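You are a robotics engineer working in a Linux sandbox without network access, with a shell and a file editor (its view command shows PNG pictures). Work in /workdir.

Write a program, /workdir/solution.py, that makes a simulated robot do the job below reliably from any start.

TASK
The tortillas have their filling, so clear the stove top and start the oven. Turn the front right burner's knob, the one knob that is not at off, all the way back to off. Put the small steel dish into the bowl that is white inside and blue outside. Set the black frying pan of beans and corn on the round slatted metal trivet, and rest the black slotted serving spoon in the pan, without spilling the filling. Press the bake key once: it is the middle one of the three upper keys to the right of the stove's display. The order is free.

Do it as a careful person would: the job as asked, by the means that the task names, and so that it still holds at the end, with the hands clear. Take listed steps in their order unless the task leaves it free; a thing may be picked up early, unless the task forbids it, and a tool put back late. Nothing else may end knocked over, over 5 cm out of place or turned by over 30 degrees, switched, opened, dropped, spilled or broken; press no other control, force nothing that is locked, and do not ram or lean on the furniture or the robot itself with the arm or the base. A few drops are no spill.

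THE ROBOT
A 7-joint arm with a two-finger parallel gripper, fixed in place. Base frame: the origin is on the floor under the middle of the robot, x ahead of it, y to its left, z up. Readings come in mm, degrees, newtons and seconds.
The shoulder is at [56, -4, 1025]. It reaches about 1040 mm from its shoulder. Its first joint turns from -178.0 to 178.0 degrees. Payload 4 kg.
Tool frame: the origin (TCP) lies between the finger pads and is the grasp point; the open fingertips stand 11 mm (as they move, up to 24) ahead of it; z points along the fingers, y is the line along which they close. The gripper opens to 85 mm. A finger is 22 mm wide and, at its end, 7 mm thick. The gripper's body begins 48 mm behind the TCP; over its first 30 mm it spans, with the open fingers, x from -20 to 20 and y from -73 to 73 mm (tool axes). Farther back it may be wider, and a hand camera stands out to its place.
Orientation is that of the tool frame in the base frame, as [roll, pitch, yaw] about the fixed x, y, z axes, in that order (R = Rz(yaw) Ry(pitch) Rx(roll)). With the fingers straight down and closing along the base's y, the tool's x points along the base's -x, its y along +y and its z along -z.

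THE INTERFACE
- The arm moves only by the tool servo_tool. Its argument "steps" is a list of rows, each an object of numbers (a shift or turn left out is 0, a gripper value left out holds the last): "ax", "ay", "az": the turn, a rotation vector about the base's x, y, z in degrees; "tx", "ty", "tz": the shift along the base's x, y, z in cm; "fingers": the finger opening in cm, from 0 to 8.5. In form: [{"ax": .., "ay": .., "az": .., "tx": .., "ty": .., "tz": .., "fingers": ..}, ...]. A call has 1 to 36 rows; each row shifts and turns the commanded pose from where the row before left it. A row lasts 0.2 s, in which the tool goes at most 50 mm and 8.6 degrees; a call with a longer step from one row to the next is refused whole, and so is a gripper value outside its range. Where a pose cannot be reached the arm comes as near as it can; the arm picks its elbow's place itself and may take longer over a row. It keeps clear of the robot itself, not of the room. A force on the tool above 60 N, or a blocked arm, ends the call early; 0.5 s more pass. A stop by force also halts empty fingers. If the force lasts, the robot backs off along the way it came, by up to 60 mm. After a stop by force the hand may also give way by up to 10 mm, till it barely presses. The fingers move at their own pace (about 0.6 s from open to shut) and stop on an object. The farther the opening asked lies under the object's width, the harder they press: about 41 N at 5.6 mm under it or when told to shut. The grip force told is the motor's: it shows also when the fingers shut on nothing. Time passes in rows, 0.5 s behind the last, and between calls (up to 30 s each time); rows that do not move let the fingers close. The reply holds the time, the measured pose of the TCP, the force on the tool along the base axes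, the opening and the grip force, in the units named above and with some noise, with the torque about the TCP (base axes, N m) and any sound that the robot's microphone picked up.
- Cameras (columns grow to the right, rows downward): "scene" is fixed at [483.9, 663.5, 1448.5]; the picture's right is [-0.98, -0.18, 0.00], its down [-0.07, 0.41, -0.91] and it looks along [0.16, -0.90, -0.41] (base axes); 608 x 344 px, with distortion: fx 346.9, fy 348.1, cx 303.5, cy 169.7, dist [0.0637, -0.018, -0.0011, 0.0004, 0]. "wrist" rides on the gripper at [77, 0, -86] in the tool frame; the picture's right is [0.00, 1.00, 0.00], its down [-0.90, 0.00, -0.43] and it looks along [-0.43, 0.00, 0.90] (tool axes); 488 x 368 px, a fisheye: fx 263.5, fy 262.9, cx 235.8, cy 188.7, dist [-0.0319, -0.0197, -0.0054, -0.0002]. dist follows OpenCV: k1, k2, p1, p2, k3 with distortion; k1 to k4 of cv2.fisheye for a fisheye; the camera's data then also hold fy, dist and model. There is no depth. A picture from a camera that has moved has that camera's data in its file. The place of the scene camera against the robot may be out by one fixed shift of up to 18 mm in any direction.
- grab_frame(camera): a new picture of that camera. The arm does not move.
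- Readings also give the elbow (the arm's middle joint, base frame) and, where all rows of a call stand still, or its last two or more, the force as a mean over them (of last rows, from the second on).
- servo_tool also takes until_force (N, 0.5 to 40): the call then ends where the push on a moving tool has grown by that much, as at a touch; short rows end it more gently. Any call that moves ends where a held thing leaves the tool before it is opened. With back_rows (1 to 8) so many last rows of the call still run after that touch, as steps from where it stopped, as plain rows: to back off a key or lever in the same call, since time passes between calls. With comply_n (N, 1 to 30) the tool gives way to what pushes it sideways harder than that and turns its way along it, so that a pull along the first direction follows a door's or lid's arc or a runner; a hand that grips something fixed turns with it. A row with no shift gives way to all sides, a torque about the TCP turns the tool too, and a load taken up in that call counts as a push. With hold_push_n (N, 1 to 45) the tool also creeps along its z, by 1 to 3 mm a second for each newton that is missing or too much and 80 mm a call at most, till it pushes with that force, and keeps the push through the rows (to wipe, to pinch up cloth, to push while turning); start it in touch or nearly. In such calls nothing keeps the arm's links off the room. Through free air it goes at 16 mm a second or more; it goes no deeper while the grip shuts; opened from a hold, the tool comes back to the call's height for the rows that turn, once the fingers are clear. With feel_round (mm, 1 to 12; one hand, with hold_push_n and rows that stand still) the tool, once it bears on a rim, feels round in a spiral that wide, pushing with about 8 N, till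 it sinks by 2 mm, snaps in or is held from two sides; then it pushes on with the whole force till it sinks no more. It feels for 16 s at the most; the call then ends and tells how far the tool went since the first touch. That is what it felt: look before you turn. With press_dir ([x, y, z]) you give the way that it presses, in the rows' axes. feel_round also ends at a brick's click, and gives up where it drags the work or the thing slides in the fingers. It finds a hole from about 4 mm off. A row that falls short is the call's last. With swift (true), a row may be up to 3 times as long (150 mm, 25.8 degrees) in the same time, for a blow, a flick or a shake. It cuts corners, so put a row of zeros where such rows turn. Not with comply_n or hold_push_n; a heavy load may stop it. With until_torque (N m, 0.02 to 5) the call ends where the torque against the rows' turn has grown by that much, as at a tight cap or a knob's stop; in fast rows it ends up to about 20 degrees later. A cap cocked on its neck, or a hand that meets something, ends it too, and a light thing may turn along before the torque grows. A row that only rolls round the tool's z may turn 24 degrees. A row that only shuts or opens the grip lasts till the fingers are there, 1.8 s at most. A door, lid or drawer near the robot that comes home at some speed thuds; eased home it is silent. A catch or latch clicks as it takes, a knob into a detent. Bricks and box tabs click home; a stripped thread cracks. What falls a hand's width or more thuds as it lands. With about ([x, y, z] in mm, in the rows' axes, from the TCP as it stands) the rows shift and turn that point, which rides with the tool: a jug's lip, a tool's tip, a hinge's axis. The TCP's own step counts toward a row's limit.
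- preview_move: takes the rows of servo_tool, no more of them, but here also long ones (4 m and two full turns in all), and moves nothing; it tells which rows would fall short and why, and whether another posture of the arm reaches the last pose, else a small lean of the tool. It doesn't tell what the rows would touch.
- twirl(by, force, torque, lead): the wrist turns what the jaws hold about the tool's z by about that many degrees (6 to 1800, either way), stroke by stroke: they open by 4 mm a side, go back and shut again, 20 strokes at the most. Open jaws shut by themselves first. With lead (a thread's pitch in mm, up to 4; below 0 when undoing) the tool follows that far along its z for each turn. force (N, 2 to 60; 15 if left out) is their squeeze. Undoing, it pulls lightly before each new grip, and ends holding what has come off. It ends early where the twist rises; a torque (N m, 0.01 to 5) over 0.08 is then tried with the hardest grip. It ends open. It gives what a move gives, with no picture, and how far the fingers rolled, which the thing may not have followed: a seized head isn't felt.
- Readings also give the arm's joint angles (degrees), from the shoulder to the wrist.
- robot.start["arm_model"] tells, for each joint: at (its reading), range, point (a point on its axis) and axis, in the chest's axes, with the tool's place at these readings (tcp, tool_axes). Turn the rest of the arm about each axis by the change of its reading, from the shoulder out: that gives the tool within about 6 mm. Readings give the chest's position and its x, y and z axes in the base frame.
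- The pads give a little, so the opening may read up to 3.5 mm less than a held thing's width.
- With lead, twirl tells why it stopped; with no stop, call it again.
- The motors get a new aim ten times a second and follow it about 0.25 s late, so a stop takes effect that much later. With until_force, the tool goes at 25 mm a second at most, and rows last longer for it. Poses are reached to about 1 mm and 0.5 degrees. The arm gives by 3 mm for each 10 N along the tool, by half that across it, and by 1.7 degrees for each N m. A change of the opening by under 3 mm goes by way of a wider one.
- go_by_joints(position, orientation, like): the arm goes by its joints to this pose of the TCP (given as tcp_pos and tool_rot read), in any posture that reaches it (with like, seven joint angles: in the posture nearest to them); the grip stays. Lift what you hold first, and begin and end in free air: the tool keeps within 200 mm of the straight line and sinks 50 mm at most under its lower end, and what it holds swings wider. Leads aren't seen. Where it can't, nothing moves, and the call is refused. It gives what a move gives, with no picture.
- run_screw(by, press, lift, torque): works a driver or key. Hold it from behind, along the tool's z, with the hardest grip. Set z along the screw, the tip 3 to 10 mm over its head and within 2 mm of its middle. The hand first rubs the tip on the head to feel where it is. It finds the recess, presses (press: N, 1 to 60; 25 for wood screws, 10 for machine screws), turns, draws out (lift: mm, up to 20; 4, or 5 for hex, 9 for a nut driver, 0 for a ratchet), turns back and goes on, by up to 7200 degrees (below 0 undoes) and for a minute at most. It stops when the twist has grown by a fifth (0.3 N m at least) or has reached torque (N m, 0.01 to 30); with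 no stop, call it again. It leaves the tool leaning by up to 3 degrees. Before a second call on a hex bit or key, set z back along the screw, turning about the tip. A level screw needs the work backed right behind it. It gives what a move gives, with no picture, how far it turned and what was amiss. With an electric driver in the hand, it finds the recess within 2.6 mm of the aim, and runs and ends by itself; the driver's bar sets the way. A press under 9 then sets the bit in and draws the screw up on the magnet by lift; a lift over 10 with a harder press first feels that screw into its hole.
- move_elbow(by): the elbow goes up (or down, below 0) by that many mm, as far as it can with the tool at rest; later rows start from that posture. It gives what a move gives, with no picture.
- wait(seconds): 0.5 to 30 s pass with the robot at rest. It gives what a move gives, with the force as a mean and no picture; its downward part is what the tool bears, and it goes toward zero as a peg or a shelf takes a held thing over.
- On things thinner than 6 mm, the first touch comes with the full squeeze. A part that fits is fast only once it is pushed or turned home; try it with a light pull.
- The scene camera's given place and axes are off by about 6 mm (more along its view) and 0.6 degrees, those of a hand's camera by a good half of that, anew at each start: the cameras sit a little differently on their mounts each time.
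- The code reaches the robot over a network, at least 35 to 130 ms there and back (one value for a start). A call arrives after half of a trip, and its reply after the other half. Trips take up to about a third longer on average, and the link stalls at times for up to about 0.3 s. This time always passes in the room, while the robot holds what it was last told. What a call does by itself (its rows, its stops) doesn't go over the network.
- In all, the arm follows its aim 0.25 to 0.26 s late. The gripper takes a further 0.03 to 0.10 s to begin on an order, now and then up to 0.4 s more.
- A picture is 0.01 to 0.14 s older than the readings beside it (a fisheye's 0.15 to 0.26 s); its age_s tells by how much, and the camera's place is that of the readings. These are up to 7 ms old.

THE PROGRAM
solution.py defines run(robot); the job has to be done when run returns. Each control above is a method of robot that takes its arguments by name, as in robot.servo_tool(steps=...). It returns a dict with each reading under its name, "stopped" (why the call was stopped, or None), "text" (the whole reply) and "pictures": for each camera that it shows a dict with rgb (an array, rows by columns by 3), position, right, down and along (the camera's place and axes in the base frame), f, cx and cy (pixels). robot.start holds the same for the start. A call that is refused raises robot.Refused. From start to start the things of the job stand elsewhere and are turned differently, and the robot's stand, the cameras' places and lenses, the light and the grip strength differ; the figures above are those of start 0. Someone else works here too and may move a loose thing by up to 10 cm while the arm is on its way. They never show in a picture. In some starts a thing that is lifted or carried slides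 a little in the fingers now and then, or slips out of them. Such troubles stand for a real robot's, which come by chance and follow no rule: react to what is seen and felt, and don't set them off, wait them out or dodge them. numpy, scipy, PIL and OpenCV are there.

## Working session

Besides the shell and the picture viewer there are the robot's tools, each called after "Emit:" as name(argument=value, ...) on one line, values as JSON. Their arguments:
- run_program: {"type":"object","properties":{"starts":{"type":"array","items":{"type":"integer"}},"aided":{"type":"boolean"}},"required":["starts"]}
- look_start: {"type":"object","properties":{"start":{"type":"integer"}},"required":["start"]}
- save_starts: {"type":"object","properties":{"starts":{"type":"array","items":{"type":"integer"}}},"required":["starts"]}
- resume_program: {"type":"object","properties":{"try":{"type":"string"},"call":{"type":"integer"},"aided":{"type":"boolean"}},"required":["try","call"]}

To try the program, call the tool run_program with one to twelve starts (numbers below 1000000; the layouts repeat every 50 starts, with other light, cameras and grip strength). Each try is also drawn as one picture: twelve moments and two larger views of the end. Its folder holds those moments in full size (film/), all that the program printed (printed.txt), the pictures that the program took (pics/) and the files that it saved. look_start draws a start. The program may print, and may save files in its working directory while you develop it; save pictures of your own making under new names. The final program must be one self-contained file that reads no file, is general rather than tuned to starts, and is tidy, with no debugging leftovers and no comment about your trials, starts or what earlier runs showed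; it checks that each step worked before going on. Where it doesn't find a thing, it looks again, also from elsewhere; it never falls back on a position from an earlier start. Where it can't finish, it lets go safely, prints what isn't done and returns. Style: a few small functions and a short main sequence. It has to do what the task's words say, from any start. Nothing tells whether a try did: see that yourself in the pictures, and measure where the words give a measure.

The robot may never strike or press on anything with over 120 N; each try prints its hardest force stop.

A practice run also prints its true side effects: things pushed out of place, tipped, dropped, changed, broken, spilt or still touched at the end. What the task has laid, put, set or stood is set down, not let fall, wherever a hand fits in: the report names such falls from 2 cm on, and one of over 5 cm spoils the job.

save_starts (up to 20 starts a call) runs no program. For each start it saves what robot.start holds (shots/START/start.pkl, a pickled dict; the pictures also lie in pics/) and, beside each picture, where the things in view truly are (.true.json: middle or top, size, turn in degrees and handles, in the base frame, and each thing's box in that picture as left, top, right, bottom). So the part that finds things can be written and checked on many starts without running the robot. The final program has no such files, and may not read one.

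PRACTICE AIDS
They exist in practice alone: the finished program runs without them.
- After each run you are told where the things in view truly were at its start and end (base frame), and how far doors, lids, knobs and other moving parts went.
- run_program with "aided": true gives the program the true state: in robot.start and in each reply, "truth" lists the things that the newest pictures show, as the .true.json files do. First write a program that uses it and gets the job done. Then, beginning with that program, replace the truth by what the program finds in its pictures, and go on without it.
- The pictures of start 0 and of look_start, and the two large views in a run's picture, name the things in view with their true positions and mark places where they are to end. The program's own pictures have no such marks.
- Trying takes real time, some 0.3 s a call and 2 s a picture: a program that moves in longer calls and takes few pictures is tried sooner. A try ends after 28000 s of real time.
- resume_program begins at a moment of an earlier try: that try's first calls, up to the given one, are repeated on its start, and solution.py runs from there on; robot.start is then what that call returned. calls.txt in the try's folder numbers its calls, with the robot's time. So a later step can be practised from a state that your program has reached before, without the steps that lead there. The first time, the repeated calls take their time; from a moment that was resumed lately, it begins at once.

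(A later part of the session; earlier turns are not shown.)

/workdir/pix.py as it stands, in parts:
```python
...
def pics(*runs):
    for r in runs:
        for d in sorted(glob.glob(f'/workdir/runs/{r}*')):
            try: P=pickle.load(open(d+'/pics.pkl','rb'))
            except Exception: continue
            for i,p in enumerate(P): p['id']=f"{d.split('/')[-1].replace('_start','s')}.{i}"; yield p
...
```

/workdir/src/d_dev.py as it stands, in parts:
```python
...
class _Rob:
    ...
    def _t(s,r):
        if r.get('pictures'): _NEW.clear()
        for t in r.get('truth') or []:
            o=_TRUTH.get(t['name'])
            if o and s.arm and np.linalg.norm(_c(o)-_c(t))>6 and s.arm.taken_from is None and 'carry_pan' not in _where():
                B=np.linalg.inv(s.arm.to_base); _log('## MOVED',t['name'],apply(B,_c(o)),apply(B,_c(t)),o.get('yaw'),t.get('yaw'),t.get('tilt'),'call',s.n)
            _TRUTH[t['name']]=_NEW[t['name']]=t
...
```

Emit:
run_program(starts=[3], aided=true)

```text
start 3: the program ran to its end; ended at 412 s after 225 calls; force stops 0; side effects: none; picture: runs/024_start3/film.png
truly, at the start (base frame, mm): front right burner knob middle [337.0, 188.0, 838.0], turned to 90.0 degrees (shut 0.0, open 180.0); small steel dish middle [345.0, 570.0, 924.0], turned -60.0 degrees; frying pan middle [496.0, 284.0, 999.0], turned -45.0 degrees; trivet middle [643.0, -50.0, 924.0], turned 82.0 degrees; black slotted spoon middle [810.0, 81.0, 930.0], turned -45.0 degrees; bake key middle [619.0, 739.0, 1144.0], slid to -0.0 (shut 0.0, open 2.0); back right burner knob middle [281.0, 244.0, 838.0], turned to 0.0 degrees (shut 0.0, open 180.0)
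truly, at the end (base frame, mm): front right burner knob middle [337.0, 188.0, 838.0], turned to 0.1 degrees (shut 0.0, open 180.0); small steel dish middle [941.0, -267.0, 935.0], turned -102.0 degrees; leftover bowl top [942.0, -264.0, 923.0], turned 21.0 degrees; frying pan middle [675.0, -133.0, 986.0], turned -69.0 degrees; black slotted spoon middle [568.0, 3.0, 980.0], turned -28.0 degrees; bake key middle [619.0, 739.0, 1144.0], slid to -0.0 (shut 0.0, open 2.0); open bag of shredded cheese middle [847.0, 194.0, 1010.0], turned -47.0 degrees
truly, parts that move: front right burner knob turns from 0 (shut) to 180 (open) degrees: 90 at the start, 0.1 to 90 on the way, 0.1 at the end; bake key slides from 0 (shut) to 2 (open) mm: -0 at the start, -0 to 1.5 on the way, -0 at the end; back right burner knob turns from 0 (shut) to 180 (open) degrees: 0 at the start, 0 to 0 on the way, 0 at the end; top drawer slides from 0 (shut) to 475 (open) mm: 0 at the start, 0 to 0 on the way, 0 at the end; browning dial turns from 0 (shut) to 240 (open) degrees: 100 at the start, 100 to 100 on the way, 100 at the end; blender power key slides from 0 (shut) to 2 (open) mm: -0 at the start, -0 to -0 on the way, -0 at the end; blender pulse key slides from 0 (shut) to 2 (open) mm: -0 at the start, -0 to -0 on the way, -0 at the end; back left burner knob turns from 0 (shut) to 180 (open) degrees: 0 at the start, 0 to 0 on the way, 0 at the end
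All done.
```

```bash
cd /workdir && grep -E '^#' runs/024_start3/log.txt | cut -c1-130; grep -c REFUSED runs/024_start3/log.txt; grep PIC runs/024_start3/log.txt | head -4 | cut -c1-100
```

```text
#S spot_stove pic 0 0.62 ok 336.9 179.4 0.0 44.5 err -0.1 -8.6 -0.5
#S spot_pan pic 1 0.75 ok 188.5 63.9 946.0 -94.9 err 2.5 3.0 0.2
#S spot_pan pic 2 0.76 ok 188.4 64.1 946.0 -94.9 err 2.4 3.1 0.1
#S measure_fingers pic 3 0.25 NO 11.3 -1.6 -2.9 0.0 
#S measure_fingers pic 4 0.45 NO 4.1 0.0 -2.9 0.0 
#S measure_fingers pic 5 0.67 ok 4.0 -0.2 -2.4 0.0 
#S measure_fingers pic 6 0.53 NO 5.7 -0.1 -4.1 0.0 
#S measure_fingers pic 7 0.64 ok 4.8 -0.4 -4.1 0.0 
#S measure_fingers pic 8 0.57 ok 5.2 -0.2 -3.7 0.0 
#S measure_stove pic 9 0.73 ok 5.9 2.8 0.0 0.8 err -0.2 -3.2 0.3
#S spot_pan pic 10 0.73 ok 180.5 58.8 946.0 -95.8 err -0.3 3.0 0.0
#S spot_pan pic 11 0.70 ok 179.9 58.3 946.0 -95.7 err -0.9 2.5 0.1
#S spot_knob pic 12 (array([ -0.5,   1.2, 838. ]), np.float64(85.5)) 90.0
#S spot_knob pic 13 (array([ -0.8,   1.4, 838. ]), np.float64(26.0)) 23.7
#S spot_knob pic 14 (array([ -0.8,   1.4, 838. ]), np.float64(5.5)) 0.1
#S spot_bowl pic 15 0.53 ok 106.5 -740.0 915.0 98.4 err 1.7 4.7 0.0
#S spot_bowl pic 16 0.78 ok 105.9 -743.2 915.0 93.5 err 1.1 1.4 0.0
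#S shows_dish pic 17 False
#S spot_pan pic 18 0.71 ok 180.1 58.3 946.0 -95.8 err -0.8 2.5 0.0
#S spot_dish pic 19 0.65 ok 277.4 267.4 912.0 0.0 err 0.1 1.0 0.0
#S spot_dish pic 20 0.63 ok 276.0 267.5 912.0 0.0 err -1.3 1.2 0.0
#S spot_dish pic 21 0.37 NO 275.0 265.9 912.0 0.0 err -2.3 -0.4 0.0
#S spot_bowl pic 22 0.56 ok 105.5 -742.9 915.0 92.3 err 0.7 1.8 0.0
#S spot_bowl pic 23 0.03 NO 220.0 -737.4 915.0 172.0 err 115.2 7.3 0.0
#S spot_bowl pic 24 0.78 ok 105.5 -742.9 915.0 93.4 err 0.7 1.8 0.0
#S shows_dish pic 25 True
#S spot_pan pic 26 0.71 ok 179.9 58.2 946.0 -95.7 err -0.9 2.4 0.1
#S spot_spoon pic 27 0.82 ok 258.4 -404.4 915.0 -90.1 err 1.4 3.8 0.2
#S spot_spoon pic 28 0.85 ok 257.5 -402.5 915.0 -90.2 err 0.4 5.6 0.1
#S spot_spoon pic 29 0.74 ok 258.3 -399.5 915.0 -89.8 err 1.2 8.6 0.5
#S spot_pan pic 30 0.64 ok 179.7 58.7 946.0 -95.7 err -1.1 2.9 0.1
#S spot_pan pic 31 0.70 ok 181.8 56.8 946.0 -95.5 err 1.0 1.0 0.3
#S spot_pan pic 32 0.70 ok 179.5 58.6 946.0 -95.7 err -1.3 2.8 0.1
#S shows_spoon pic 33 True
#S spot_pan pic 34 0.70 ok 179.7 58.4 946.0 -95.7 err -1.1 2.6 0.1
#S spot_trivet pic 35 0.76 ok 48.0 -379.4 915.0 0.0 err 1.6 2.3 0.0
#S spot_trivet pic 36 0.77 ok 46.9 -379.6 915.0 0.0 err 0.4 2.1 0.0
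#S watch_trivet pic 37 0.68 ok 40.9 -384.3 915.0 0.0 err -5.6 -2.7 0.0
#S spot_grip pic 38 0.84 ok 175.9 57.4 946.0 -95.7 err -4.9 1.6 0.1
#S watch_trivet pic 39 0.41 NO 45.6 -374.1 915.0 0.0 err -0.8 7.6 0.0
#S watch_trivet pic 40 0.31 NO 69.9 -231.6 915.0 0.0 err 23.4 150.1 0.0
#S watch_trivet pic 41 0.38 NO 160.4 -403.6 915.0 0.0 err 113.9 -21.9 0.0
#S watch_trivet pic 42 0.43 NO 123.6 -483.6 915.0 0.0 err 77.2 -101.9 0.0
#S watch_trivet pic 43 0.43 NO 127.4 -301.6 915.0 0.0 err 80.9 80.1 0.0
#S watch_trivet pic 44 0.42 NO 103.4 -385.6 915.0 0.0 err 56.9 -3.9 0.0
#S watch_trivet pic 45 0.38 NO 87.4 -467.8 915.0 0.0 err 40.9 -86.2 0.0
#S spot_pan pic 46 0.55 ok 52.5 -370.9 933.0 -119.9 err 2.2 2.6 -0.2
#S spot_key pic 47 0.82 ok 589.0 189.7 1144.0 0.0 err -1.2 -0.8 0.0
#S spot_bowl pic 48 0.81 ok 104.4 -743.2 915.0 117.3 err -0.4 1.4 0.0
#S shows_dish pic 49 True
#S spot_pan pic 50 0.54 ok 52.6 -371.7 933.0 -119.9 err 2.3 1.8 -0.1
#S shows_spoon pic 51 True
#S spot_pan pic 52 0.54 ok 52.7 -371.1 933.0 -119.9 err 2.4 2.3 -0.1
0
3 PIC 0 wrist  view:432<picture:425<find_stove:815
9 PIC 1 wrist  view:432<picture:425<sighting:759<find:775<calibrate_camera:823
11 PIC 2 wrist  view:432<picture:425<sighting:759<find:775<calibrate_camera:823
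15 PIC 3 wrist  view:432<calibrate_camera:828
```

View /workdir/runs/024_start3/film.png

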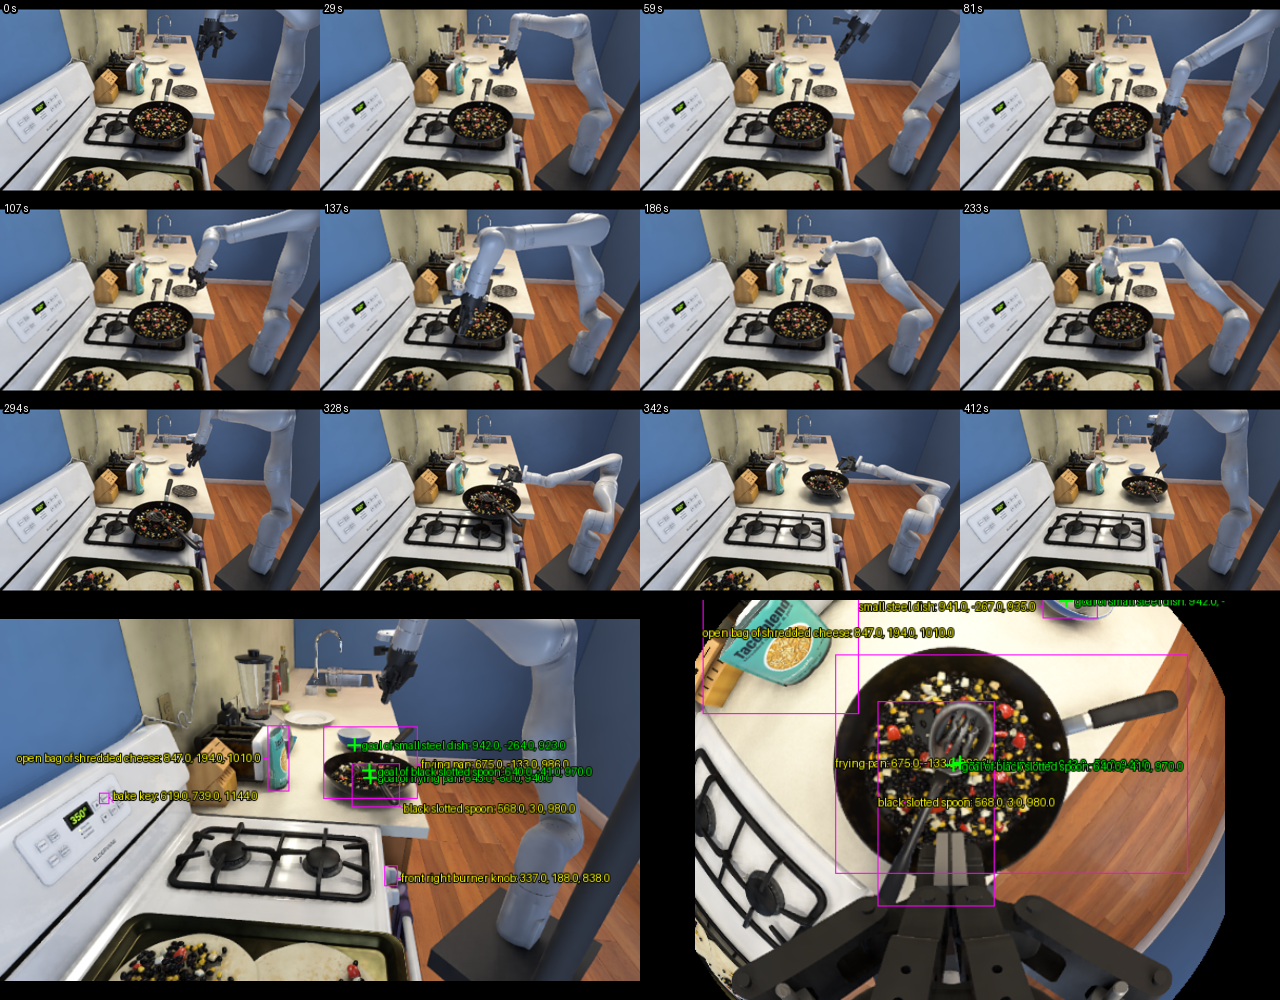

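```bash
cd /workdir && cat > rep.py <<'E'
"""rep.py RUN.. [-s] : troubles/moves per run; -s: score statistics"""
import sys,glob,re,numpy as np
from collections import defaultdict
S=defaultdict(list); K=[]; runs=[a for a in sys.argv[1:] if a[0]!='-']
for d in sorted(sum((glob.glob(f'/workdir/runs/{r}*') for r in runs),[])):
    try: L=open(d+'/log.txt').read().split('\n')
    except Exception: continue
    n=d.split('/')[-1].replace('_start','s')
    for l in L:
        w=l.split()
        if l.startswith('##') and '-q' not in sys.argv and not(l.startswith('## MOVED') and 0): print(n,l[3:150])
        if "'heard'" in l and 'press:' not in l and 'knob' not in l: print(n,'HEARD',w[0],re.search(r"'heard': '([^']*)",l).group(1),l.split('<',1)[-1][:70])
        if l.startswith('#S spot_knob'):
            m=re.search(r'float64\(([-\d.]+)\)\) (\S+)',l); K.append((n,float(m.group(1)),m.group(2)) if m else (n,None,l.split()[-1]))
        elif l.startswith('#S shows'): S[w[1]].append((n+'.'+w[3],w[4]))
        elif l.startswith('#S'): S[w[1]].append((n+'.'+w[3],float(w[4]),w[5]=='ok',np.array(w[11:14],float) if 'err' in l else None))
if '-s' in sys.argv:
    np.set_printoptions(suppress=True,precision=1)
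    for f,R in S.items():
        if f.startswith('shows'): print(f,sum(r[1]=='True' for r in R),'of',len(R)); continue
        if R[0][3] is None and not any(r[3] is not None for r in R): print(f,'ok',sum(r[2] for r in R),'of',len(R),np.percentile([100*r[1] for r in R],[0,10,50,90])); continue
        R=[r for r in R if r[3] is not None]; lim=60 if f in('watch_trivet','spot_stove') else 15
        T=[r for r in R if np.hypot(*r[3][:2])<lim]; F=[r for r in R if np.hypot(*r[3][:2])>=lim]; E=np.array([r[3] for r in T if r[2]])
        print(f,'n',len(R),'true scores',np.percentile([100*r[1] for r in T],[0,10,50]),'rej',sum(not r[2] for r in T),'mean',E.mean(0),'sd',E.std(0),'max',np.abs(E).max(0),'| false',[(r[0],r[1]) for r in sorted(F,key=lambda r:-r[1])[:3]])
    K=[k for k in K if k[2]!='None']
    if K:
        for lo,hi in((-5,5),(5,60),(60,99)):
            e=[k[1]-float(k[2]) for k in K if k[1] is not None and lo<float(k[2])<=hi]
            if e: print('knob',lo,hi,len(e),np.round([np.mean(e),np.std(e),min(e),max(e)],1),end='; ')
        print('unseen',[k[0] for k in K if k[1] is None])
E
python3 rep.py 024 -s
```

```text
spot_stove n 1 true scores [62. 62. 62.] rej 0 mean [-0.1 -8.6 -0.5] sd [0. 0. 0.] max [0.1 8.6 0.5] | false []
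spot_pan n 13 true scores [54.  54.2 70. ] rej 0 mean [0.5 2.5 0.1] sd [1.6 0.5 0.1] max [2.5 3.1 0.3] | false []
measure_fingers ok 3 of 6 [25.  35.  55.  65.5]
measure_stove n 1 true scores [73. 73. 73.] rej 0 mean [-0.2 -3.2  0.3] sd [0. 0. 0.] max [0.2 3.2 0.3] | false []
spot_bowl n 6 true scores [53.  54.2 78. ] rej 0 mean [0.8 2.2 0. ] sd [0.7 1.3 0. ] max [1.7 4.7 0. ] | false [('024s3.23', 0.03)]
shows_dish 2 of 3
spot_dish n 3 true scores [37.  42.2 63. ] rej 1 mean [-0.6  1.1  0. ] sd [0.7 0.1 0. ] max [1.3 1.2 0. ] | false []
spot_spoon n 3 true scores [74.  75.6 82. ] rej 0 mean [1.  6.  0.3] sd [0.4 2.  0.2] max [1.4 8.6 0.5] | false []
shows_spoon 2 of 2
spot_trivet n 2 true scores [76.  76.1 76.5] rej 0 mean [1.  2.2 0. ] sd [0.6 0.1 0. ] max [1.6 2.3 0. ] | false []
watch_trivet n 8 true scores [41.  41.2 42. ] rej 2 mean [-5.6 -2.7  0. ] sd [0. 0. 0.] max [5.6 2.7 0. ] | false [('024s3.42', 0.43), ('024s3.43', 0.43), ('024s3.41', 0.38)]
spot_grip n 1 true scores [84. 84. 84.] rej 0 mean [-4.9  1.6  0.1] sd [0. 0. 0.] max [4.9 1.6 0.1] | false []
spot_key n 1 true scores [82. 82. 82.] rej 0 mean [-1.2 -0.8  0. ] sd [0. 0. 0.] max [1.2 0.8 0. ] | false []
knob -5 5 1 [5.4 0.  5.4 5.4]; knob 5 60 1 [2.3 0.  2.3 2.3]; knob 60 99 1 [-4.5  0.  -4.5 -4.5]; unseen []
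```

Emit:
run_program(starts=[9,25,24,22,104,111,134,139], aided=true)

```text
start 9: the program ran to its end; ended at 447 s after 237 calls; force stops 0; side effects: none; picture: runs/025_start9/film.png
truly, at the start (base frame, mm): front right burner knob middle [371.0, -105.0, 838.0], turned to 90.0 degrees (shut 0.0, open 180.0); small steel dish middle [858.0, 152.0, 924.0], turned 132.0 degrees; leftover bowl top [458.0, -691.0, 923.0], turned 79.0 degrees; frying pan middle [551.0, -150.0, 999.0], turned -90.0 degrees; trivet middle [434.0, -484.0, 924.0], turned -177.0 degrees; black slotted spoon middle [630.0, -515.0, 930.0], turned -90.0 degrees; bake key middle [960.0, 85.0, 1144.0], slid to -0.0 (shut 0.0, open 2.0)
truly, at the end (base frame, mm): front right burner knob middle [371.0, -105.0, 838.0], turned to 0.1 degrees (shut 0.0, open 180.0); small steel dish middle [459.0, -687.0, 935.0], turned 9.0 degrees; leftover bowl top [458.0, -691.0, 923.0], turned 79.0 degrees; frying pan middle [398.0, -544.0, 986.0], turned -114.0 degrees; black slotted spoon middle [415.0, -377.0, 980.0], turned -76.0 degrees; bake key middle [960.0, 85.0, 1144.0], slid to -0.0 (shut 0.0, open 2.0); cereal bowl middle [458.0, -691.0, 949.0], turned 79.0 degrees; open bag of shredded cheese middle [736.0, -462.0, 1010.0], turned -92.0 degrees
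truly, parts that move: front right burner knob turns from 0 (shut) to 180 (open) degrees: 90 at the start, -0 to 90 on the way, 0.1 at the end; bake key slides from 0 (shut) to 2 (open) mm: -0 at the start, -0 to 1.5 on the way, -0 at the end; broil key slides from 0 (shut) to 2 (open) mm: -0 at the start, -0 to -0 on the way, -0 at the end; key lock key slides from 0 (shut) to 2 (open) mm: -0 at the start, -0 to -0 on the way, -0 at the end; off key slides from 0 (shut) to 2 (open) mm: -0 at the start, -0 to -0 on the way, -0 at the end; up arrow key slides from 0 (shut) to 2 (open) mm: -0 at the start, -0 to -0 on the way, -0 at the end; down arrow key slides from 0 (shut) to 2 (open) mm: -0 at the start, -0 to -0 on the way, -0 at the end; oven light key slides from 0 (shut) to 2 (open) mm: -0 at the start, -0 to -0 on the way, -0 at the end
All done.

start 25: the program ran to its end; ended at 468 s after 246 calls; force stops 0; side effects: none; picture: runs/025_start25/film.png
truly, at the start (base frame, mm): front right burner knob middle [421.0, 45.0, 838.0], turned to 90.0 degrees (shut 0.0, open 180.0); small steel dish middle [806.0, 297.0, 924.0], turned -122.0 degrees; frying pan middle [601.0, 0.0, 999.0], turned -90.0 degrees; trivet middle [406.0, -169.0, 924.0], turned 14.0 degrees; black slotted spoon middle [650.0, -564.0, 930.0], turned -106.0 degrees; bake key middle [1010.0, 235.0, 1144.0], slid to -0.0 (shut 0.0, open 2.0)
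truly, at the end (base frame, mm): front right burner knob middle [421.0, 45.0, 838.0], turned to 0.5 degrees (shut 0.0, open 180.0); small steel dish middle [421.0, -764.0, 935.0], turned -162.0 degrees; leftover bowl top [424.0, -759.0, 923.0], turned -70.0 degrees; frying pan middle [407.0, -257.0, 986.0], turned -89.0 degrees; black slotted spoon middle [352.0, -96.0, 980.0], turned -51.0 degrees; bake key middle [1010.0, 235.0, 1144.0], slid to -0.0 (shut 0.0, open 2.0)
truly, parts that move: front right burner knob turns from 0 (shut) to 180 (open) degrees: 90 at the start, 0.1 to 90 on the way, 0.5 at the end; bake key slides from 0 (shut) to 2 (open) mm: -0 at the start, -0 to 1.5 on the way, -0 at the end; back right burner knob turns from 0 (shut) to 180 (open) degrees: 0 at the start, 0 to 0 on the way, 0 at the end; browning dial turns from 0 (shut) to 240 (open) degrees: 100 at the start, 100 to 100 on the way, 100 at the end; top drawer slides from 0 (shut) to 475 (open) mm: 0 at the start, 0 to 0 on the way, 0 at the end; blender power key slides from 0 (shut) to 2 (open) mm: -0 at the start, -0 to -0 on the way, -0 at the end; blender pulse key slides from 0 (shut) to 2 (open) mm: -0 at the start, -0 to -0 on the way, -0 at the end; narrow cupboard drawer slides from 0 (shut) to 475 (open) mm: 0 at the start, 0 to 0 on the way, 0 at the end
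All done.

start 24: the program ran to its end; ended at 450 s after 251 calls; force stops 0; side effects: none; picture: runs/025_start24/film.png
truly, at the start (base frame, mm): front right burner knob middle [337.0, 188.0, 838.0], turned to 90.0 degrees (shut 0.0, open 180.0); small steel dish middle [455.0, 663.0, 924.0], turned -95.0 degrees; frying pan middle [496.0, 284.0, 999.0], turned -45.0 degrees; trivet middle [642.0, -66.0, 924.0], turned -57.0 degrees; black slotted spoon middle [810.0, 81.0, 930.0], turned -45.0 degrees; bake key middle [619.0, 739.0, 1144.0], slid to -0.0 (shut 0.0, open 2.0); back right burner knob middle [281.0, 244.0, 838.0], turned to 0.0 degrees (shut 0.0, open 180.0)
truly, at the end (base frame, mm): front right burner knob middle [337.0, 188.0, 838.0], turned to 0.0 degrees (shut 0.0, open 180.0); small steel dish middle [909.0, -360.0, 935.0], turned -130.0 degrees; leftover bowl top [905.0, -357.0, 923.0], turned -20.0 degrees; frying pan middle [681.0, -145.0, 986.0], turned -64.0 degrees; black slotted spoon middle [565.0, -23.0, 980.0], turned -25.0 degrees; bake key middle [619.0, 739.0, 1144.0], slid to -0.0 (shut 0.0, open 2.0); open bag of shredded cheese middle [847.0, 194.0, 1010.0], turned -47.0 degrees
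truly, parts that move: front right burner knob turns from 0 (shut) to 180 (open) degrees: 90 at the start, -0 to 90 on the way, 0 at the end; bake key slides from 0 (shut) to 2 (open) mm: -0 at the start, -0 to 1.5 on the way, -0 at the end; back right burner knob turns from 0 (shut) to 180 (open) degrees: 0 at the start, 0 to 0 on the way, 0 at the end; top drawer slides from 0 (shut) to 475 (open) mm: 0 at the start, 0 to 0 on the way, 0 at the end; browning dial turns from 0 (shut) to 240 (open) degrees: 100 at the start, 100 to 100 on the way, 100 at the end; toaster lever slides from 0 (shut) to 58 (open) mm: -0 at the start, -0 to -0 on the way, -0 at the end; second drawer slides from 0 (shut) to 475 (open) mm: 0 at the start, 0 to 0 on the way, 0 at the end; blender power key slides from 0 (shut) to 2 (open) mm: -0 at the start, -0 to -0 on the way, -0 at the end
All done.

start 22: the program ran to its end; ended at 531 s after 289 calls; force stops 0; side effects: none; picture: runs/025_start22/film.png
truly, at the start (base frame, mm): front right burner knob middle [371.0, 95.0, 838.0], turned to 90.0 degrees (shut 0.0, open 180.0); small steel dish middle [829.0, 364.0, 924.0], turned -88.0 degrees; frying pan middle [551.0, 50.0, 999.0], turned -90.0 degrees; trivet middle [452.0, -284.0, 924.0], turned 157.0 degrees; black slotted spoon middle [630.0, -315.0, 930.0], turned -90.0 degrees; bake key middle [960.0, 285.0, 1144.0], slid to -0.0 (shut 0.0, open 2.0)
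truly, at the end (base frame, mm): front right burner knob middle [371.0, 95.0, 838.0], turned to 7.2 degrees (shut 0.0, open 180.0); small steel dish middle [544.0, -657.0, 935.0], turned 148.0 degrees; leftover bowl top [540.0, -654.0, 923.0], turned 64.0 degrees; frying pan middle [413.0, -366.0, 986.0], turned -114.0 degrees; black slotted spoon middle [432.0, -195.0, 980.0], turned -75.0 degrees; bake key middle [960.0, 285.0, 1144.0], slid to -0.0 (shut 0.0, open 2.0); open bag of shredded cheese middle [736.0, -262.0, 1010.0], turned -92.0 degrees
truly, parts that move: front right burner knob turns from 0 (shut) to 180 (open) degrees: 90 at the start, -0 to 90 on the way, 7.2 at the end; bake key slides from 0 (shut) to 2 (open) mm: -0 at the start, -0 to 1.5 on the way, -0 at the end; back right burner knob turns from 0 (shut) to 180 (open) degrees: 0 at the start, 0 to 0 on the way, 0 at the end; browning dial turns from 0 (shut) to 240 (open) degrees: 100 at the start, 100 to 100 on the way, 100 at the end; top drawer slides from 0 (shut) to 475 (open) mm: 0 at the start, 0 to 0 on the way, 0 at the end; blender power key slides from 0 (shut) to 2 (open) mm: -0 at the start, -0 to -0 on the way, -0 at the end; blender pulse key slides from 0 (shut) to 2 (open) mm: -0 at the start, -0 to -0 on the way, -0 at the end; toaster lever slides from 0 (shut) to 58 (open) mm: -0 at the start, -0 to -0 on the way, -0 at the end
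turn_knob_off: a move was stopped: stopped in row 1: the held thing left the tool; the commanded pose is now the measured one
All done.

start 104: the program ran to its end; ended at 499 s after 253 calls; force stops 0; side effects: none; picture: runs/025_start104/film.png
truly, at the start (base frame, mm): front right burner knob middle [336.0, 188.0, 838.0], turned to 90.0 degrees (shut 0.0, open 180.0); small steel dish middle [448.0, 661.0, 924.0], turned 138.0 degrees; leftover bowl top [984.0, -243.0, 923.0], turned -87.0 degrees; frying pan middle [495.0, 284.0, 999.0], turned -45.0 degrees; trivet middle [593.0, -78.0, 924.0], turned 26.0 degrees; black slotted spoon middle [810.0, 82.0, 930.0], turned -45.0 degrees; bake key middle [618.0, 740.0, 1144.0], slid to -0.0 (shut 0.0, open 2.0)
truly, at the end (base frame, mm): front right burner knob middle [336.0, 188.0, 838.0], turned to 0.1 degrees (shut 0.0, open 180.0); small steel dish middle [980.0, -246.0, 935.0], turned 126.0 degrees; leftover bowl top [983.0, -245.0, 923.0], turned -89.0 degrees; frying pan middle [637.0, -152.0, 986.0], turned -59.0 degrees; black slotted spoon middle [510.0, -42.0, 980.0], turned -19.0 degrees
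truly, parts that move: front right burner knob turns from 0 (shut) to 180 (open) degrees: 90 at the start, 0 to 90 on the way, 0.1 at the end; bake key slides from 0 (shut) to 2 (open) mm: -0 at the start, -0 to 1.5 on the way, -0 at the end; back right burner knob turns from 0 (shut) to 180 (open) degrees: 0 at the start, 0 to 0 on the way, 0 at the end; browning dial turns from 0 (shut) to 240 (open) degrees: 100 at the start, 100 to 100 on the way, 100 at the end; top drawer slides from 0 (shut) to 475 (open) mm: 0 at the start, 0 to 0 on the way, 0 at the end; toaster lever slides from 0 (shut) to 58 (open) mm: -0 at the start, -0 to -0 on the way, -0 at the end; blender power key slides from 0 (shut) to 2 (open) mm: -0 at the start, -0 to -0 on the way, -0 at the end; blender pulse key slides from 0 (shut) to 2 (open) mm: -0 at the start, -0 to -0 on the way, -0 at the end
dish_into_bowl: the fingers are empty
All done.

start 111: the program ran to its end; ended at 5 s after 4 calls; force stops 0; side effects: none; picture: runs/025_start111/film.png
truly, at the start (base frame, mm): front right burner knob middle [371.0, -155.0, 838.0], turned to 90.0 degrees (shut 0.0, open 180.0); small steel dish middle [847.0, 104.0, 924.0], turned -152.0 degrees; leftover bowl top [405.0, -701.0, 923.0], turned -80.0 degrees; frying pan middle [551.0, -200.0, 999.0], turned -90.0 degrees; trivet middle [431.0, -425.0, 924.0], turned -168.0 degrees; black slotted spoon middle [630.0, -565.0, 930.0], turned -90.0 degrees; front tortilla middle [539.0, 298.0, 951.0]; right grate middle [664.0, -97.0, 927.0], turned -90.0 degrees; baking sheet middle [632.0, 306.0, 959.0], turned -90.0 degrees; back right burner knob middle [371.0, -76.0, 838.0], turned to 0.0 degrees (shut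 0.0, open 180.0); left grate middle [664.0, 297.0, 927.0], turned -90.0 degrees; back tortilla middle [734.0, 292.0, 952.0]; back left burner knob middle [371.0, 276.0, 838.0], turned to 0.0 degrees (shut 0.0, open 180.0); back right burner cap middle [782.0, -97.0, 930.0], turned -90.0 degrees; front left burner knob middle [371.0, 355.0, 838.0], turned to 0.0 degrees (shut 0.0, open 180.0)
truly, at the end (base frame, mm): front right burner knob middle [371.0, -155.0, 838.0], turned to 90.0 degrees (shut 0.0, open 180.0); small steel dish middle [847.0, 104.0, 924.0], turned -152.0 degrees; leftover bowl top [405.0, -701.0, 923.0], turned -80.0 degrees; frying pan middle [551.0, -200.0, 999.0], turned -90.0 degrees; trivet middle [431.0, -425.0, 924.0], turned -168.0 degrees; black slotted spoon middle [630.0, -565.0, 930.0], turned -90.0 degrees; front tortilla middle [539.0, 298.0, 951.0]; baking sheet middle [632.0, 306.0, 959.0], turned -90.0 degrees; right grate middle [664.0, -97.0, 927.0], turned -90.0 degrees; left grate middle [664.0, 297.0, 927.0], turned -90.0 degrees
truly, parts that move: front right burner knob turns from 0 (shut) to 180 (open) degrees: 90 at the start, 90 to 90 on the way, 90 at the end; back right burner knob turns from 0 (shut) to 180 (open) degrees: 0 at the start, 0 to 0 on the way, 0 at the end; back left burner knob turns from 0 (shut) to 180 (open) degrees: 0 at the start, 0 to 0 on the way, 0 at the end; front left burner knob turns from 0 (shut) to 180 (open) degrees: 0 at the start, 0 to 0 on the way, 0 at the end
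find_stove: a move was stopped: out of reach
find_stove: a move was stopped: out of reach
find_stove: a move was stopped: out of reach
find_stove: a move was stopped: out of reach
Not done: turn_knob_off, dish_into_bowl, spoon_into_pan, pan_onto_trivet, press_bake_key

start 134: the program ran to its end; ended at 403 s after 223 calls; force stops 0; side effects: none; picture: runs/025_start134/film.png
truly, at the start (base frame, mm): front right burner knob middle [321.0, -155.0, 838.0], turned to 90.0 degrees (shut 0.0, open 180.0); small steel dish middle [765.0, 96.0, 924.0], turned -70.0 degrees; frying pan middle [501.0, -200.0, 999.0], turned -90.0 degrees; trivet middle [382.0, -640.0, 924.0], turned -108.0 degrees; black slotted spoon middle [580.0, -565.0, 930.0], turned -90.0 degrees; back right burner knob middle [321.0, -76.0, 838.0], turned to 0.0 degrees (shut 0.0, open 180.0); right grate middle [614.0, -97.0, 927.0], turned -90.0 degrees; front tortilla middle [489.0, 298.0, 951.0]; back left burner knob middle [321.0, 276.0, 838.0], turned to 0.0 degrees (shut 0.0, open 180.0); baking sheet middle [582.0, 306.0, 959.0], turned -90.0 degrees; left grate middle [614.0, 297.0, 927.0], turned -90.0 degrees; back right burner cap middle [732.0, -97.0, 930.0], turned -90.0 degrees; front left burner knob middle [321.0, 355.0, 838.0], turned to 0.0 degrees (shut 0.0, open 180.0); back tortilla middle [684.0, 292.0, 952.0]
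truly, at the end (base frame, mm): front right burner knob middle [321.0, -155.0, 838.0], turned to 0.5 degrees (shut 0.0, open 180.0); small steel dish middle [487.0, -869.0, 935.0], turned 171.0 degrees; leftover bowl top [482.0, -867.0, 923.0], turned 104.0 degrees; frying pan middle [326.0, -707.0, 986.0], turned -129.0 degrees; black slotted spoon middle [387.0, -549.0, 980.0], turned -89.0 degrees; open bag of shredded cheese middle [686.0, -512.0, 1010.0], turned -92.0 degrees; cereal bowl middle [482.0, -867.0, 949.0], turned 104.0 degrees
truly, parts that move: front right burner knob turns from 0 (shut) to 180 (open) degrees: 90 at the start, -0 to 90 on the way, 0.5 at the end; back right burner knob turns from 0 (shut) to 180 (open) degrees: 0 at the start, 0 to 0 on the way, 0 at the end; back left burner knob turns from 0 (shut) to 180 (open) degrees: 0 at the start, 0 to 0 on the way, 0 at the end; front left burner knob turns from 0 (shut) to 180 (open) degrees: 0 at the start, 0 to 0 on the way, 0 at the end; bake key slides from 0 (shut) to 2 (open) mm: -0 at the start, -0 to 1.5 on the way, -0 at the end; browning dial turns from 0 (shut) to 240 (open) degrees: 100 at the start, 100 to 100 on the way, 100 at the end; top drawer slides from 0 (shut) to 475 (open) mm: 0 at the start, 0 to 0 on the way, 0 at the end; toaster lever slides from 0 (shut) to 58 (open) mm: -0 at the start, -0 to -0 on the way, -0 at the end
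find_stove: a move was stopped: out of reach
All done.

start 139: the program ran to its end; ended at 431 s after 229 calls; force stops 0; side effects: none; picture: runs/025_start139/film.png
truly, at the start (base frame, mm): front right burner knob middle [336.0, 188.0, 838.0], turned to 90.0 degrees (shut 0.0, open 180.0); small steel dish middle [455.0, 676.0, 924.0], turned 53.0 degrees; frying pan middle [495.0, 284.0, 999.0], turned -45.0 degrees; trivet middle [604.0, -83.0, 924.0], turned 65.0 degrees; black slotted spoon middle [810.0, 82.0, 930.0], turned -45.0 degrees; bake key middle [618.0, 740.0, 1144.0], slid to -0.0 (shut 0.0, open 2.0)
truly, at the end (base frame, mm): front right burner knob middle [336.0, 188.0, 838.0], turned to 0.1 degrees (shut 0.0, open 180.0); small steel dish middle [953.0, -190.0, 935.0], turned 23.0 degrees; leftover bowl top [948.0, -188.0, 923.0], turned 40.0 degrees; frying pan middle [650.0, -159.0, 986.0], turned -59.0 degrees; black slotted spoon middle [521.0, -50.0, 980.0], turned -20.0 degrees; bake key middle [618.0, 740.0, 1144.0], slid to -0.0 (shut 0.0, open 2.0)
truly, parts that move: front right burner knob turns from 0 (shut) to 180 (open) degrees: 90 at the start, 0.1 to 90 on the way, 0.1 at the end; bake key slides from 0 (shut) to 2 (open) mm: -0 at the start, -0 to 1.5 on the way, -0 at the end; back right burner knob turns from 0 (shut) to 180 (open) degrees: 0 at the start, 0 to 0 on the way, 0 at the end; top drawer slides from 0 (shut) to 475 (open) mm: 0 at the start, 0 to 0 on the way, 0 at the end; browning dial turns from 0 (shut) to 240 (open) degrees: 100 at the start, 100 to 100 on the way, 100 at the end; second drawer slides from 0 (shut) to 475 (open) mm: 0 at the start, 0 to 0 on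 the way, 0 at the end; blender power key slides from 0 (shut) to 2 (open) mm: -0 at the start, -0 to -0 on the way, -0 at the end; blender pulse key slides from 0 (shut) to 2 (open) mm: -0 at the start, -0 to -0 on the way, -0 at the end
All done.
```

```bash
cd /workdir && python3 rep.py 025 -s | cut -c1-230; head -5 runs/025_start111/log.txt | cut -c1-220; head -4 runs/025_start134/log.txt | cut -c1-220
```

```text
025s104 MOVED small steel dish [416.6 260.9 924. ] [365.7 266.6 924. ] 138.0 137.0 0 call 86
025s104 MOVED small steel dish [365.7 266.6 924. ] [369.9 255.3 933. ] 137.0 148.0 27 call 88
025s104 MOVED small steel dish [369.9 255.3 933. ] [379.1 261.7 929. ] 148.0 145.0 15 call 89
025s104 TROUBLE the fingers are empty call 91 check_grip:876<pick:864<pick_dish:973<dish_into_bowl:1007
025s111 TROUBLE a move was stopped: out of reach call 1 move:402<find_stove:811
025s111 TROUBLE a move was stopped: out of reach call 2 move:402<find_stove:811
025s111 TROUBLE a move was stopped: out of reach call 3 move:402<find_stove:811
025s111 TROUBLE a move was stopped: out of reach call 4 move:402<find_stove:811
025s134 TROUBLE a move was stopped: out of reach call 1 move:402<find_stove:811
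025s22 TROUBLE a move was stopped: stopped in row 1: the held thing left the tool; the commanded pose is now the measured one call 74 move:402<pinch_knob:
025s22 MOVED frying pan [179.9 -37.2 999. ] [209.9 -32.2 999. ] -90.0 -69.0 0 call 207
025s22 MOVED black slotted spoon [128.3 126.6 994. ] [101.4 102.5 994. ] -51.0 -30.0 4 call 207
025s25 MOVED frying pan [181.1 -38.2 999. ] [207.1 -35.2 999. ] -90.0 -75.0 0 call 161
025s25 MOVED black slotted spoon [127.9 122.7 994. ] [115.9 107.7 994. ] -51.0 -37.0 5 call 161
spot_stove n 7 true scores [63.  63.6 66. ] rej 0 mean [ 0.7 -3.8 -0.2] sd [4.5 4.7 0.3] max [ 7.8 11.1  0.7] | false []
spot_pan n 97 true scores [28.  59.6 75. ] rej 1 mean [-0.1  0.6  0.1] sd [1.5 1.7 0.4] max [4.4 5.4 0.8] | false []
measure_fingers ok 21 of 37 [24.  35.  59.  71.4]
measure_stove n 7 true scores [66.  67.8 74. ] rej 0 mean [-0.8 -5.8  0.2] sd [0.9 1.  0.3] max [2.6 7.2 0.6] | false []
spot_bowl n 43 true scores [55. 64. 80.] rej 0 mean [-0.3  2.5  0. ] sd [1.4 1.6 0. ] max [2.5 8.2 0. ] | false [('025s25.20', 0.1), ('025s24.25', 0.08), ('025s9.23', 0.07)]
shows_dish 14 of 22
spot_dish n 24 true scores [17.  50.2 82. ] rej 3 mean [-1.2  0.3  0. ] sd [1.1 1.1 0. ] max [3.3 2.9 0. ] | false [('025s22.24', 0.33)]
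spot_spoon n 21 true scores [47. 72. 85.] rej 1 mean [-0.2  3.6  0. ] sd [1.1 2.7 0.3] max [3.4 9.9 0.6] | false []
shows_spoon 14 of 14
spot_trivet n 16 true scores [62. 76. 84.] rej 0 mean [-0.3  0.6  0. ] sd [0.9 1.3 0. ] max [2.  2.6 0. ] | false []
watch_trivet n 56 true scores [25.  30.6 46. ] rej 17 mean [-7.3 10.6  0. ] sd [ 9.4 10.5  0. ] max [16.7 21.7  0. ] | false [('025s9.42', 0.39), ('025s139.43', 0.38), ('025s139.44', 0.38)]
spot_grip n 7 true scores [81.  82.2 85. ] rej 0 mean [-3.5  0.9  0.1] sd [2.  1.  0.4] max [6.  2.4 0.6] | false []
spot_key n 7 true scores [79.  79.6 87. ] rej 0 mean [-1.4 -1.8  0. ] sd [0.9 1.4 0. ] max [2.8 3.4 0. ] | false []
knob -5 5 6 [-0.8  2.7 -6.   1.9]; knob 5 60 12 [-1.2  1.6 -4.7  1.9]; knob 60 99 7 [-2.4  2.3 -4.   2.5]; unseen []
1 servo t2 [ 492.4   68.1 1249.1] e F [-0.8 -0.8  0.4] M [0.0, -0.03, 0.0] w 85.1 0.0 q [ -1  23 -22  40  10 118 165]  {'out of reach, approached as far as the arm can': 'row 5 (row 5: joint 6 at its end (1 is at the sho
## TROUBLE a move was stopped: out of reach call 1 move:402<find_stove:811
2 servo t3 [ 492.7   68.  1250.8] e F [ 0.1 -0.1  0.1] M [0.0, 0.0, 0.04] w 85.1 0.0 q [  5  23  -8  40   4 118 169]  {'out of reach, approached as far as the arm can': 'row 1 (row 1: joint 6 at its end (1 is at the shou
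## TROUBLE a move was stopped: out of reach call 2 move:402<find_stove:811
3 servo t4 [ 491.9   67.2 1253.7] e F [ 0.6 -0.2 -0.2] M [-0.04, 0.0, 0.01] w 85.1 0.0 q [  7  22  -4  40   1 118 170]  {'out of reach, approached as far as the arm can': 'row 1 (row 1: joint 6 at its end (1 is at the sh
1 servo t2 [ 372.2   21.6 1275.9] e F [-0.6  0.9  0.1] M [-0.02, 0.01, 0.03] w 85.4 0.0 q [-136   -8 -124   58   -7  118 -172]  {'out of reach, approached as far as the arm can': 'row 6 (row 6: joint 6 at its end (1 is a
## TROUBLE a move was stopped: out of reach call 1 move:402<find_stove:811
2 servo t3 [ 371.4   21.9 1280.6] e F [-0.6  0.  -0.1] M [0.02, 0.0, -0.01] w 85.4 0.1 q [-157   -5 -152   58   -3  117 -175]   servo:381<move:396<find_stove:811
3 go_by t6 [ 375.7   23.4 1267.2] e F [ 0.   0.2 -0.7] M [0.0, -0.01, 0.04] w 85.4 0.0 q [-130   -8 -119   60   -7  115 -171]   go_by_joints:366<travel:359<begin:376<find_stove:813
```

```bash
cd /workdir && grep -E 'knob' runs/025_start22/log.txt | sed -E 's/q \[[^]]*\]//; s/<turn_knob_off.*//; s/np.float64//; s/servo:[0-9]+<//' | cut -c1-170 | tail -n +8
```

```text
45 go_by t87 [   9.1   10.8 1083.7] e F [-0.7 -0.1  0. ] M [0.02, 0.02, -0.01] w 50.4 0.0    go_by_joints:366<travel:359<begin:376
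46 go_by t89 [ -25.9   -0.1 1049.2] e F [-1.   0.1  0.9] M [0.01, 0.01, -0.01] w 50.0 0.0    go_by_joints:366<travel:359<begin:376
47 servo t91 [-35.2   0.9 921.5] e F [-0.3  0.4 -0.9] M [0.01, 0.0, -0.02] w 50.1 0.1    move:396<find_knob:911
48 servo t92 [-34.5   0.4 921.5] e F [-0.1 -0.5 -0.3] M [-0.01, -0.0, -0.02] w 56.0 0.0    grip:413<find_knob:912
49 servo t92 [-34.5   0.4 921.5] e F [-0.3 -0.3  0.4] M [0.02, -0.04, 0.05] w 56.0 0.1    move:396<find_knob:914
50 PIC 12 wrist  view:432<picture:425<find_knob:915
#S spot_knob pic 12 (array([ -0.1,   8.2, 838. ]), (87.0)) 90.0
51 servo t94 [-34.5   0.4 921.5] e F [-0.3 -0.2 -0.2] M [-0.06, -0.02, 0.03] w 0.0 25.8    grip:413<push_knob:925
52 servo t96 [-14.7 -15.2 873.4] e F [-1.2 -0.6  0.7] M [-0.01, 0.02, 0.02] w 0.0 25.9    move:396<push_knob:926
53 servo t98 [-18.6 -12.4 850.3] e F [-1.8 -6.3  2.6] M [-0.03, 0.08, 0.02] w 0.0 26.4    move:396<push_knob:927
54 servo t99 [-26.4 -11.1 900.8] e F [-0.3 -0.2  0. ] M [-0.02, 0.01, -0.01] w 0.0 25.5    move:396<push_knob:928
55 servo t99 [-32.8   0.8 919. ] e F [0.3 0.9 0.4] M [-0.02, -0.0, 0.0] w 0.0 25.9    move:396<find_knob:911
56 servo t100 [-32.3   0.8 918.9] e F [ 0.1 -0.1 -0.4] M [0.02, 0.02, -0.02] w 56.4 0.0    grip:413<find_knob:912
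57 servo t101 [-32.4   0.8 918.9] e F [ 0.  -0.1  0.2] M [0.03, -0.01, 0.02] w 56.4 0.2    move:396<find_knob:914
58 PIC 13 wrist  view:432<picture:425<find_knob:915
#S spot_knob pic 13 (array([  0.1,   7.9, 838. ]), (10.0)) 10.7
59 servo t103 [-25.9   9.9 899.8] e F [-0.8 -0.  -0.2] M [0.0, 0.0, 0.01] w 56.4 0.1    move:396<pinch_knob:933
60 servo t106 [-17.9   8.8 844.6] e F [0.6 0.4 0.7] M [0.02, 0.03, 0.02] w 56.4 0.1    move:396<pinch_knob:934
61 servo t108 [-19.8   7.  844.3] e F [-1.  -3.  -0.4] M [-0.19, 0.14, -0.06] w 12.5 24.1    grip:413<pinch_knob:935
62 wait t109 [-19.9   7.  844.3] e [-3 -1 -3] [0 0 0] F [-0.5 -2.4  0.3] M [-0.13, 0.05, -0.02] w 12.5 24.5    load:417<pinch_knob:936
63 servo t110 [-18.5   8.5 845.2] e F [ 0.3 -0.2  0.4] M [-0.01, -0.0, 0.0] w 40.6 0.1    grip:413<pinch_knob:937
64 servo t110 [-15.8   8.9 866. ] e F [-0.3 -0.5  0.3] M [-0.01, -0.03, -0.02] w 40.6 0.1    move:396<pinch_knob:938
65 servo t111 [-32.9   2.3 917. ] e F [-0.1  0.9  0. ] M [-0.01, -0.03, 0.01] w 40.6 0.1    move:396<find_knob:911
66 servo t112 [-32.9   2.2 916.7] e F [ 0.  -0.4 -0.1] M [0.0, 0.0, -0.02] w 56.5 0.2    grip:413<find_knob:912
67 servo t113 [-32.8   2.2 916.7] e F [-0.4 -0.8 -0.8] M [0.02, 0.04, -0.01] w 56.5 0.0    move:396<find_knob:914
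68 PIC 14 wrist  view:432<picture:425<find_knob:915
#S spot_knob pic 14 (array([  0.1,   8.2, 838. ]), (10.5)) 12.0
69 servo t115 [-25.1  10.5 899.3] e F [ 1.   0.7 -0.5] M [-0.0, 0.04, 0.03] w 56.5 0.0    move:396<pinch_knob:933
70 servo t118 [-16.    8.  847.1] e F [ 0.3  1.  -0.2] M [0.0, -0.04, 0.0] w 56.5 0.1    move:396<pinch_knob:934
71 servo t119 [-15.3   7.1 848. ] e F [ 0.6 -3.2  0. ] M [-0.05, 0.05, 0.05] w 44.5 31.7    grip:413<pinch_knob:935
72 wait t120 [-15.3   7.1 848. ] e [ 2 -1  1] [0 0 0] F [-0.2 -3.6  0.9] M [-0.05, 0.07, 0.06] w 44.5 31.2    load:417<pinch_knob:936
73 servo t121 [-15.4   7.1 848. ] e F [ 0.3 -3.3  0.2] M [-0.01, 0.02, 0.04] w 44.5 19.6    grip:413<pinch_knob:937
74 servo t122 [-15.8   8.5 866.6] e F [ 0.5 -0.6  0.7] M [-0.01, -0.0, 0.01] w 39.3 0.1  stopped in row 1: the held thing left the tool; the commanded pose is   move:396<
## TROUBLE a move was stopped: stopped in row 1: the held thing left the tool; the commanded pose is now the measured one call 74 move:402<pinch_knob:938
76 go_by t128 [  18.1   11.3 1092.2] e F [ 0.4 -0.3 -0.2] M [-0.01, -0.0, 0.02] w 40.5 0.1    go_by_joints:366<travel:359<begin:376<face:754<find:774
77 go_by t130 [  57.    22.1 1135.3] e F [-0.6 -0.   0.1] M [-0.03, -0.0, 0.01] w 40.5 0.1    go_by_joints:366<travel:359<begin:376<face:754<find:774
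78 go_by t132 [  90.1   31.9 1177.2] e F [ 0.4 -0.2 -0.4] M [0.01, 0.04, 0.01] w 40.5 0.1    go_by_joints:366<travel:359<begin:376<face:754<find:774
79 go_by t135 [ 118.1   40.3 1218.3] e F [-0.   0.6 -0.8] M [0.0, 0.0, 0.01] w 40.5 0.1    go_by_joints:366<travel:359<begin:376<face:754<find:774
80 go_by t137 [ 135.6   46.8 1250.9] e F [-0.   0.8 -0.3] M [0.01, 0.01, -0.02] w 40.5 0.1    go_by_joints:366<travel:359<begin:376<face:754<find:774
81 PIC 15 wrist  view:432<picture:425<sighting:759<find:775
82 go_by t141 [ 112.2   39.3 1211.1] e F [-0.4 -0.1  0.1] M [-0.0, 0.03, 0.02] w 40.5 0.1    go_by_joints:366<travel:359<begin:376
83 go_by t143 [  83.4   31.8 1169.8] e F [ 0.1 -0.7  0.5] M [0.03, -0.01, 0.02] w 40.5 0.1    go_by_joints:366<travel:359<begin:376
84 go_by t146 [  49.1   21.8 1126. ] e F [ 0.4 -0.2  0.5] M [-0.03, -0.01, 0.04] w 40.5 0.0    go_by_joints:366<travel:359<begin:376
85 go_by t148 [   9.8   10.6 1083.2] e F [ 0.7 -0.2  0.8] M [-0.03, 0.05, 0.01] w 40.5 0.2    go_by_joints:366<travel:359<begin:376
86 go_by t150 [ -26.4   -0.2 1049.3] e F [ 0.5 -0.1  0. ] M [0.03, -0.02, 0.0] w 40.5 0.0    go_by_joints:366<travel:359<begin:376
87 servo t152 [-31.9  -0.2 918.6] e F [ 0.2 -0.5  0. ] M [-0.02, 0.01, 0.01] w 40.5 0.0    move:396<find_knob:911
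88 servo t153 [-31.8  -0.2 918.9] e F [ 0.1 -0.2  0.3] M [-0.01, -0.03, 0.01] w 56.0 0.0    grip:413<find_knob:912
89 servo t153 [-31.8  -0.3 918.9] e F [ 0.3 -0.2 -0.6] M [0.01, 0.0, -0.01] w 56.0 0.1    move:396<find_knob:914
90 PIC 16 wrist  view:432<picture:425<find_knob:915
#S spot_knob pic 16 (array([  0.1,   8. , 838. ]), (14.0)) 14.5
91 servo t155 [-26.1   7.8 900. ] e F [-1.4  0.6 -0.2] M [-0.02, 0.01, 0.0] w 56.0 0.1    move:396<pinch_knob:933
92 servo t158 [-17.3   7.4 846.7] e F [-0.1  0.2 -0.2] M [-0.01, -0.0, 0.04] w 56.0 0.0    move:396<pinch_knob:934
93 servo t159 [-19.6   6.9 846.6] e F [-5.5  0.9 -0.8] M [-0.01, -0.15, -0.06] w 12.3 24.3    grip:413<pinch_knob:935
94 wait t160 [-19.6   6.8 846.6] e [-2 -1  0] [0 0 0] F [-4.8 -0.2  1.2] M [0.02, -0.04, 0.0] w 12.3 24.3    load:417<pinch_knob:936
95 servo t162 [-19.6   6.8 846.6] e F [ 0.7 -0.6 -0.1] M [0.02, 0.0, 0.01] w 40.1 0.2    grip:413<pinch_knob:937
96 servo t162 [-15.3   9.2 869.1] e F [-2.1  0.6  1.8] M [0.01, 0.03, -0.05] w 40.7 0.1    move:396<pinch_knob:938
97 servo t163 [-34.1   0.3 918.6] e F [-0.3 -0.9  0.1] M [-0.02, 0.01, -0.01] w 40.7 0.1    move:396<find_knob:911
98 servo t164 [-34.3   0.4 918.7] e F [ 0.7  0.  -0.3] M [-0.0, 0.01, 0.01] w 56.0 0.1    grip:413<find_knob:912
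99 servo t165 [-34.3   0.4 918.7] e F [ 0.8 -0.6  0.2] M [0.02, 0.01, 0.0] w 56.0 0.1    move:396<find_knob:914
100 PIC 17 wrist  view:432<picture:425<find_knob:915
#S spot_knob pic 17 (array([  0. ,   8.1, 838. ]), (6.5)) 7.2
101 servo t168 [ -24.4    0.4 1049.3] e F [ 0.2 -0.4  0.6] M [0.0, 0.0, -0.04] w 56.0 0.0    move:396<withdraw:893
```

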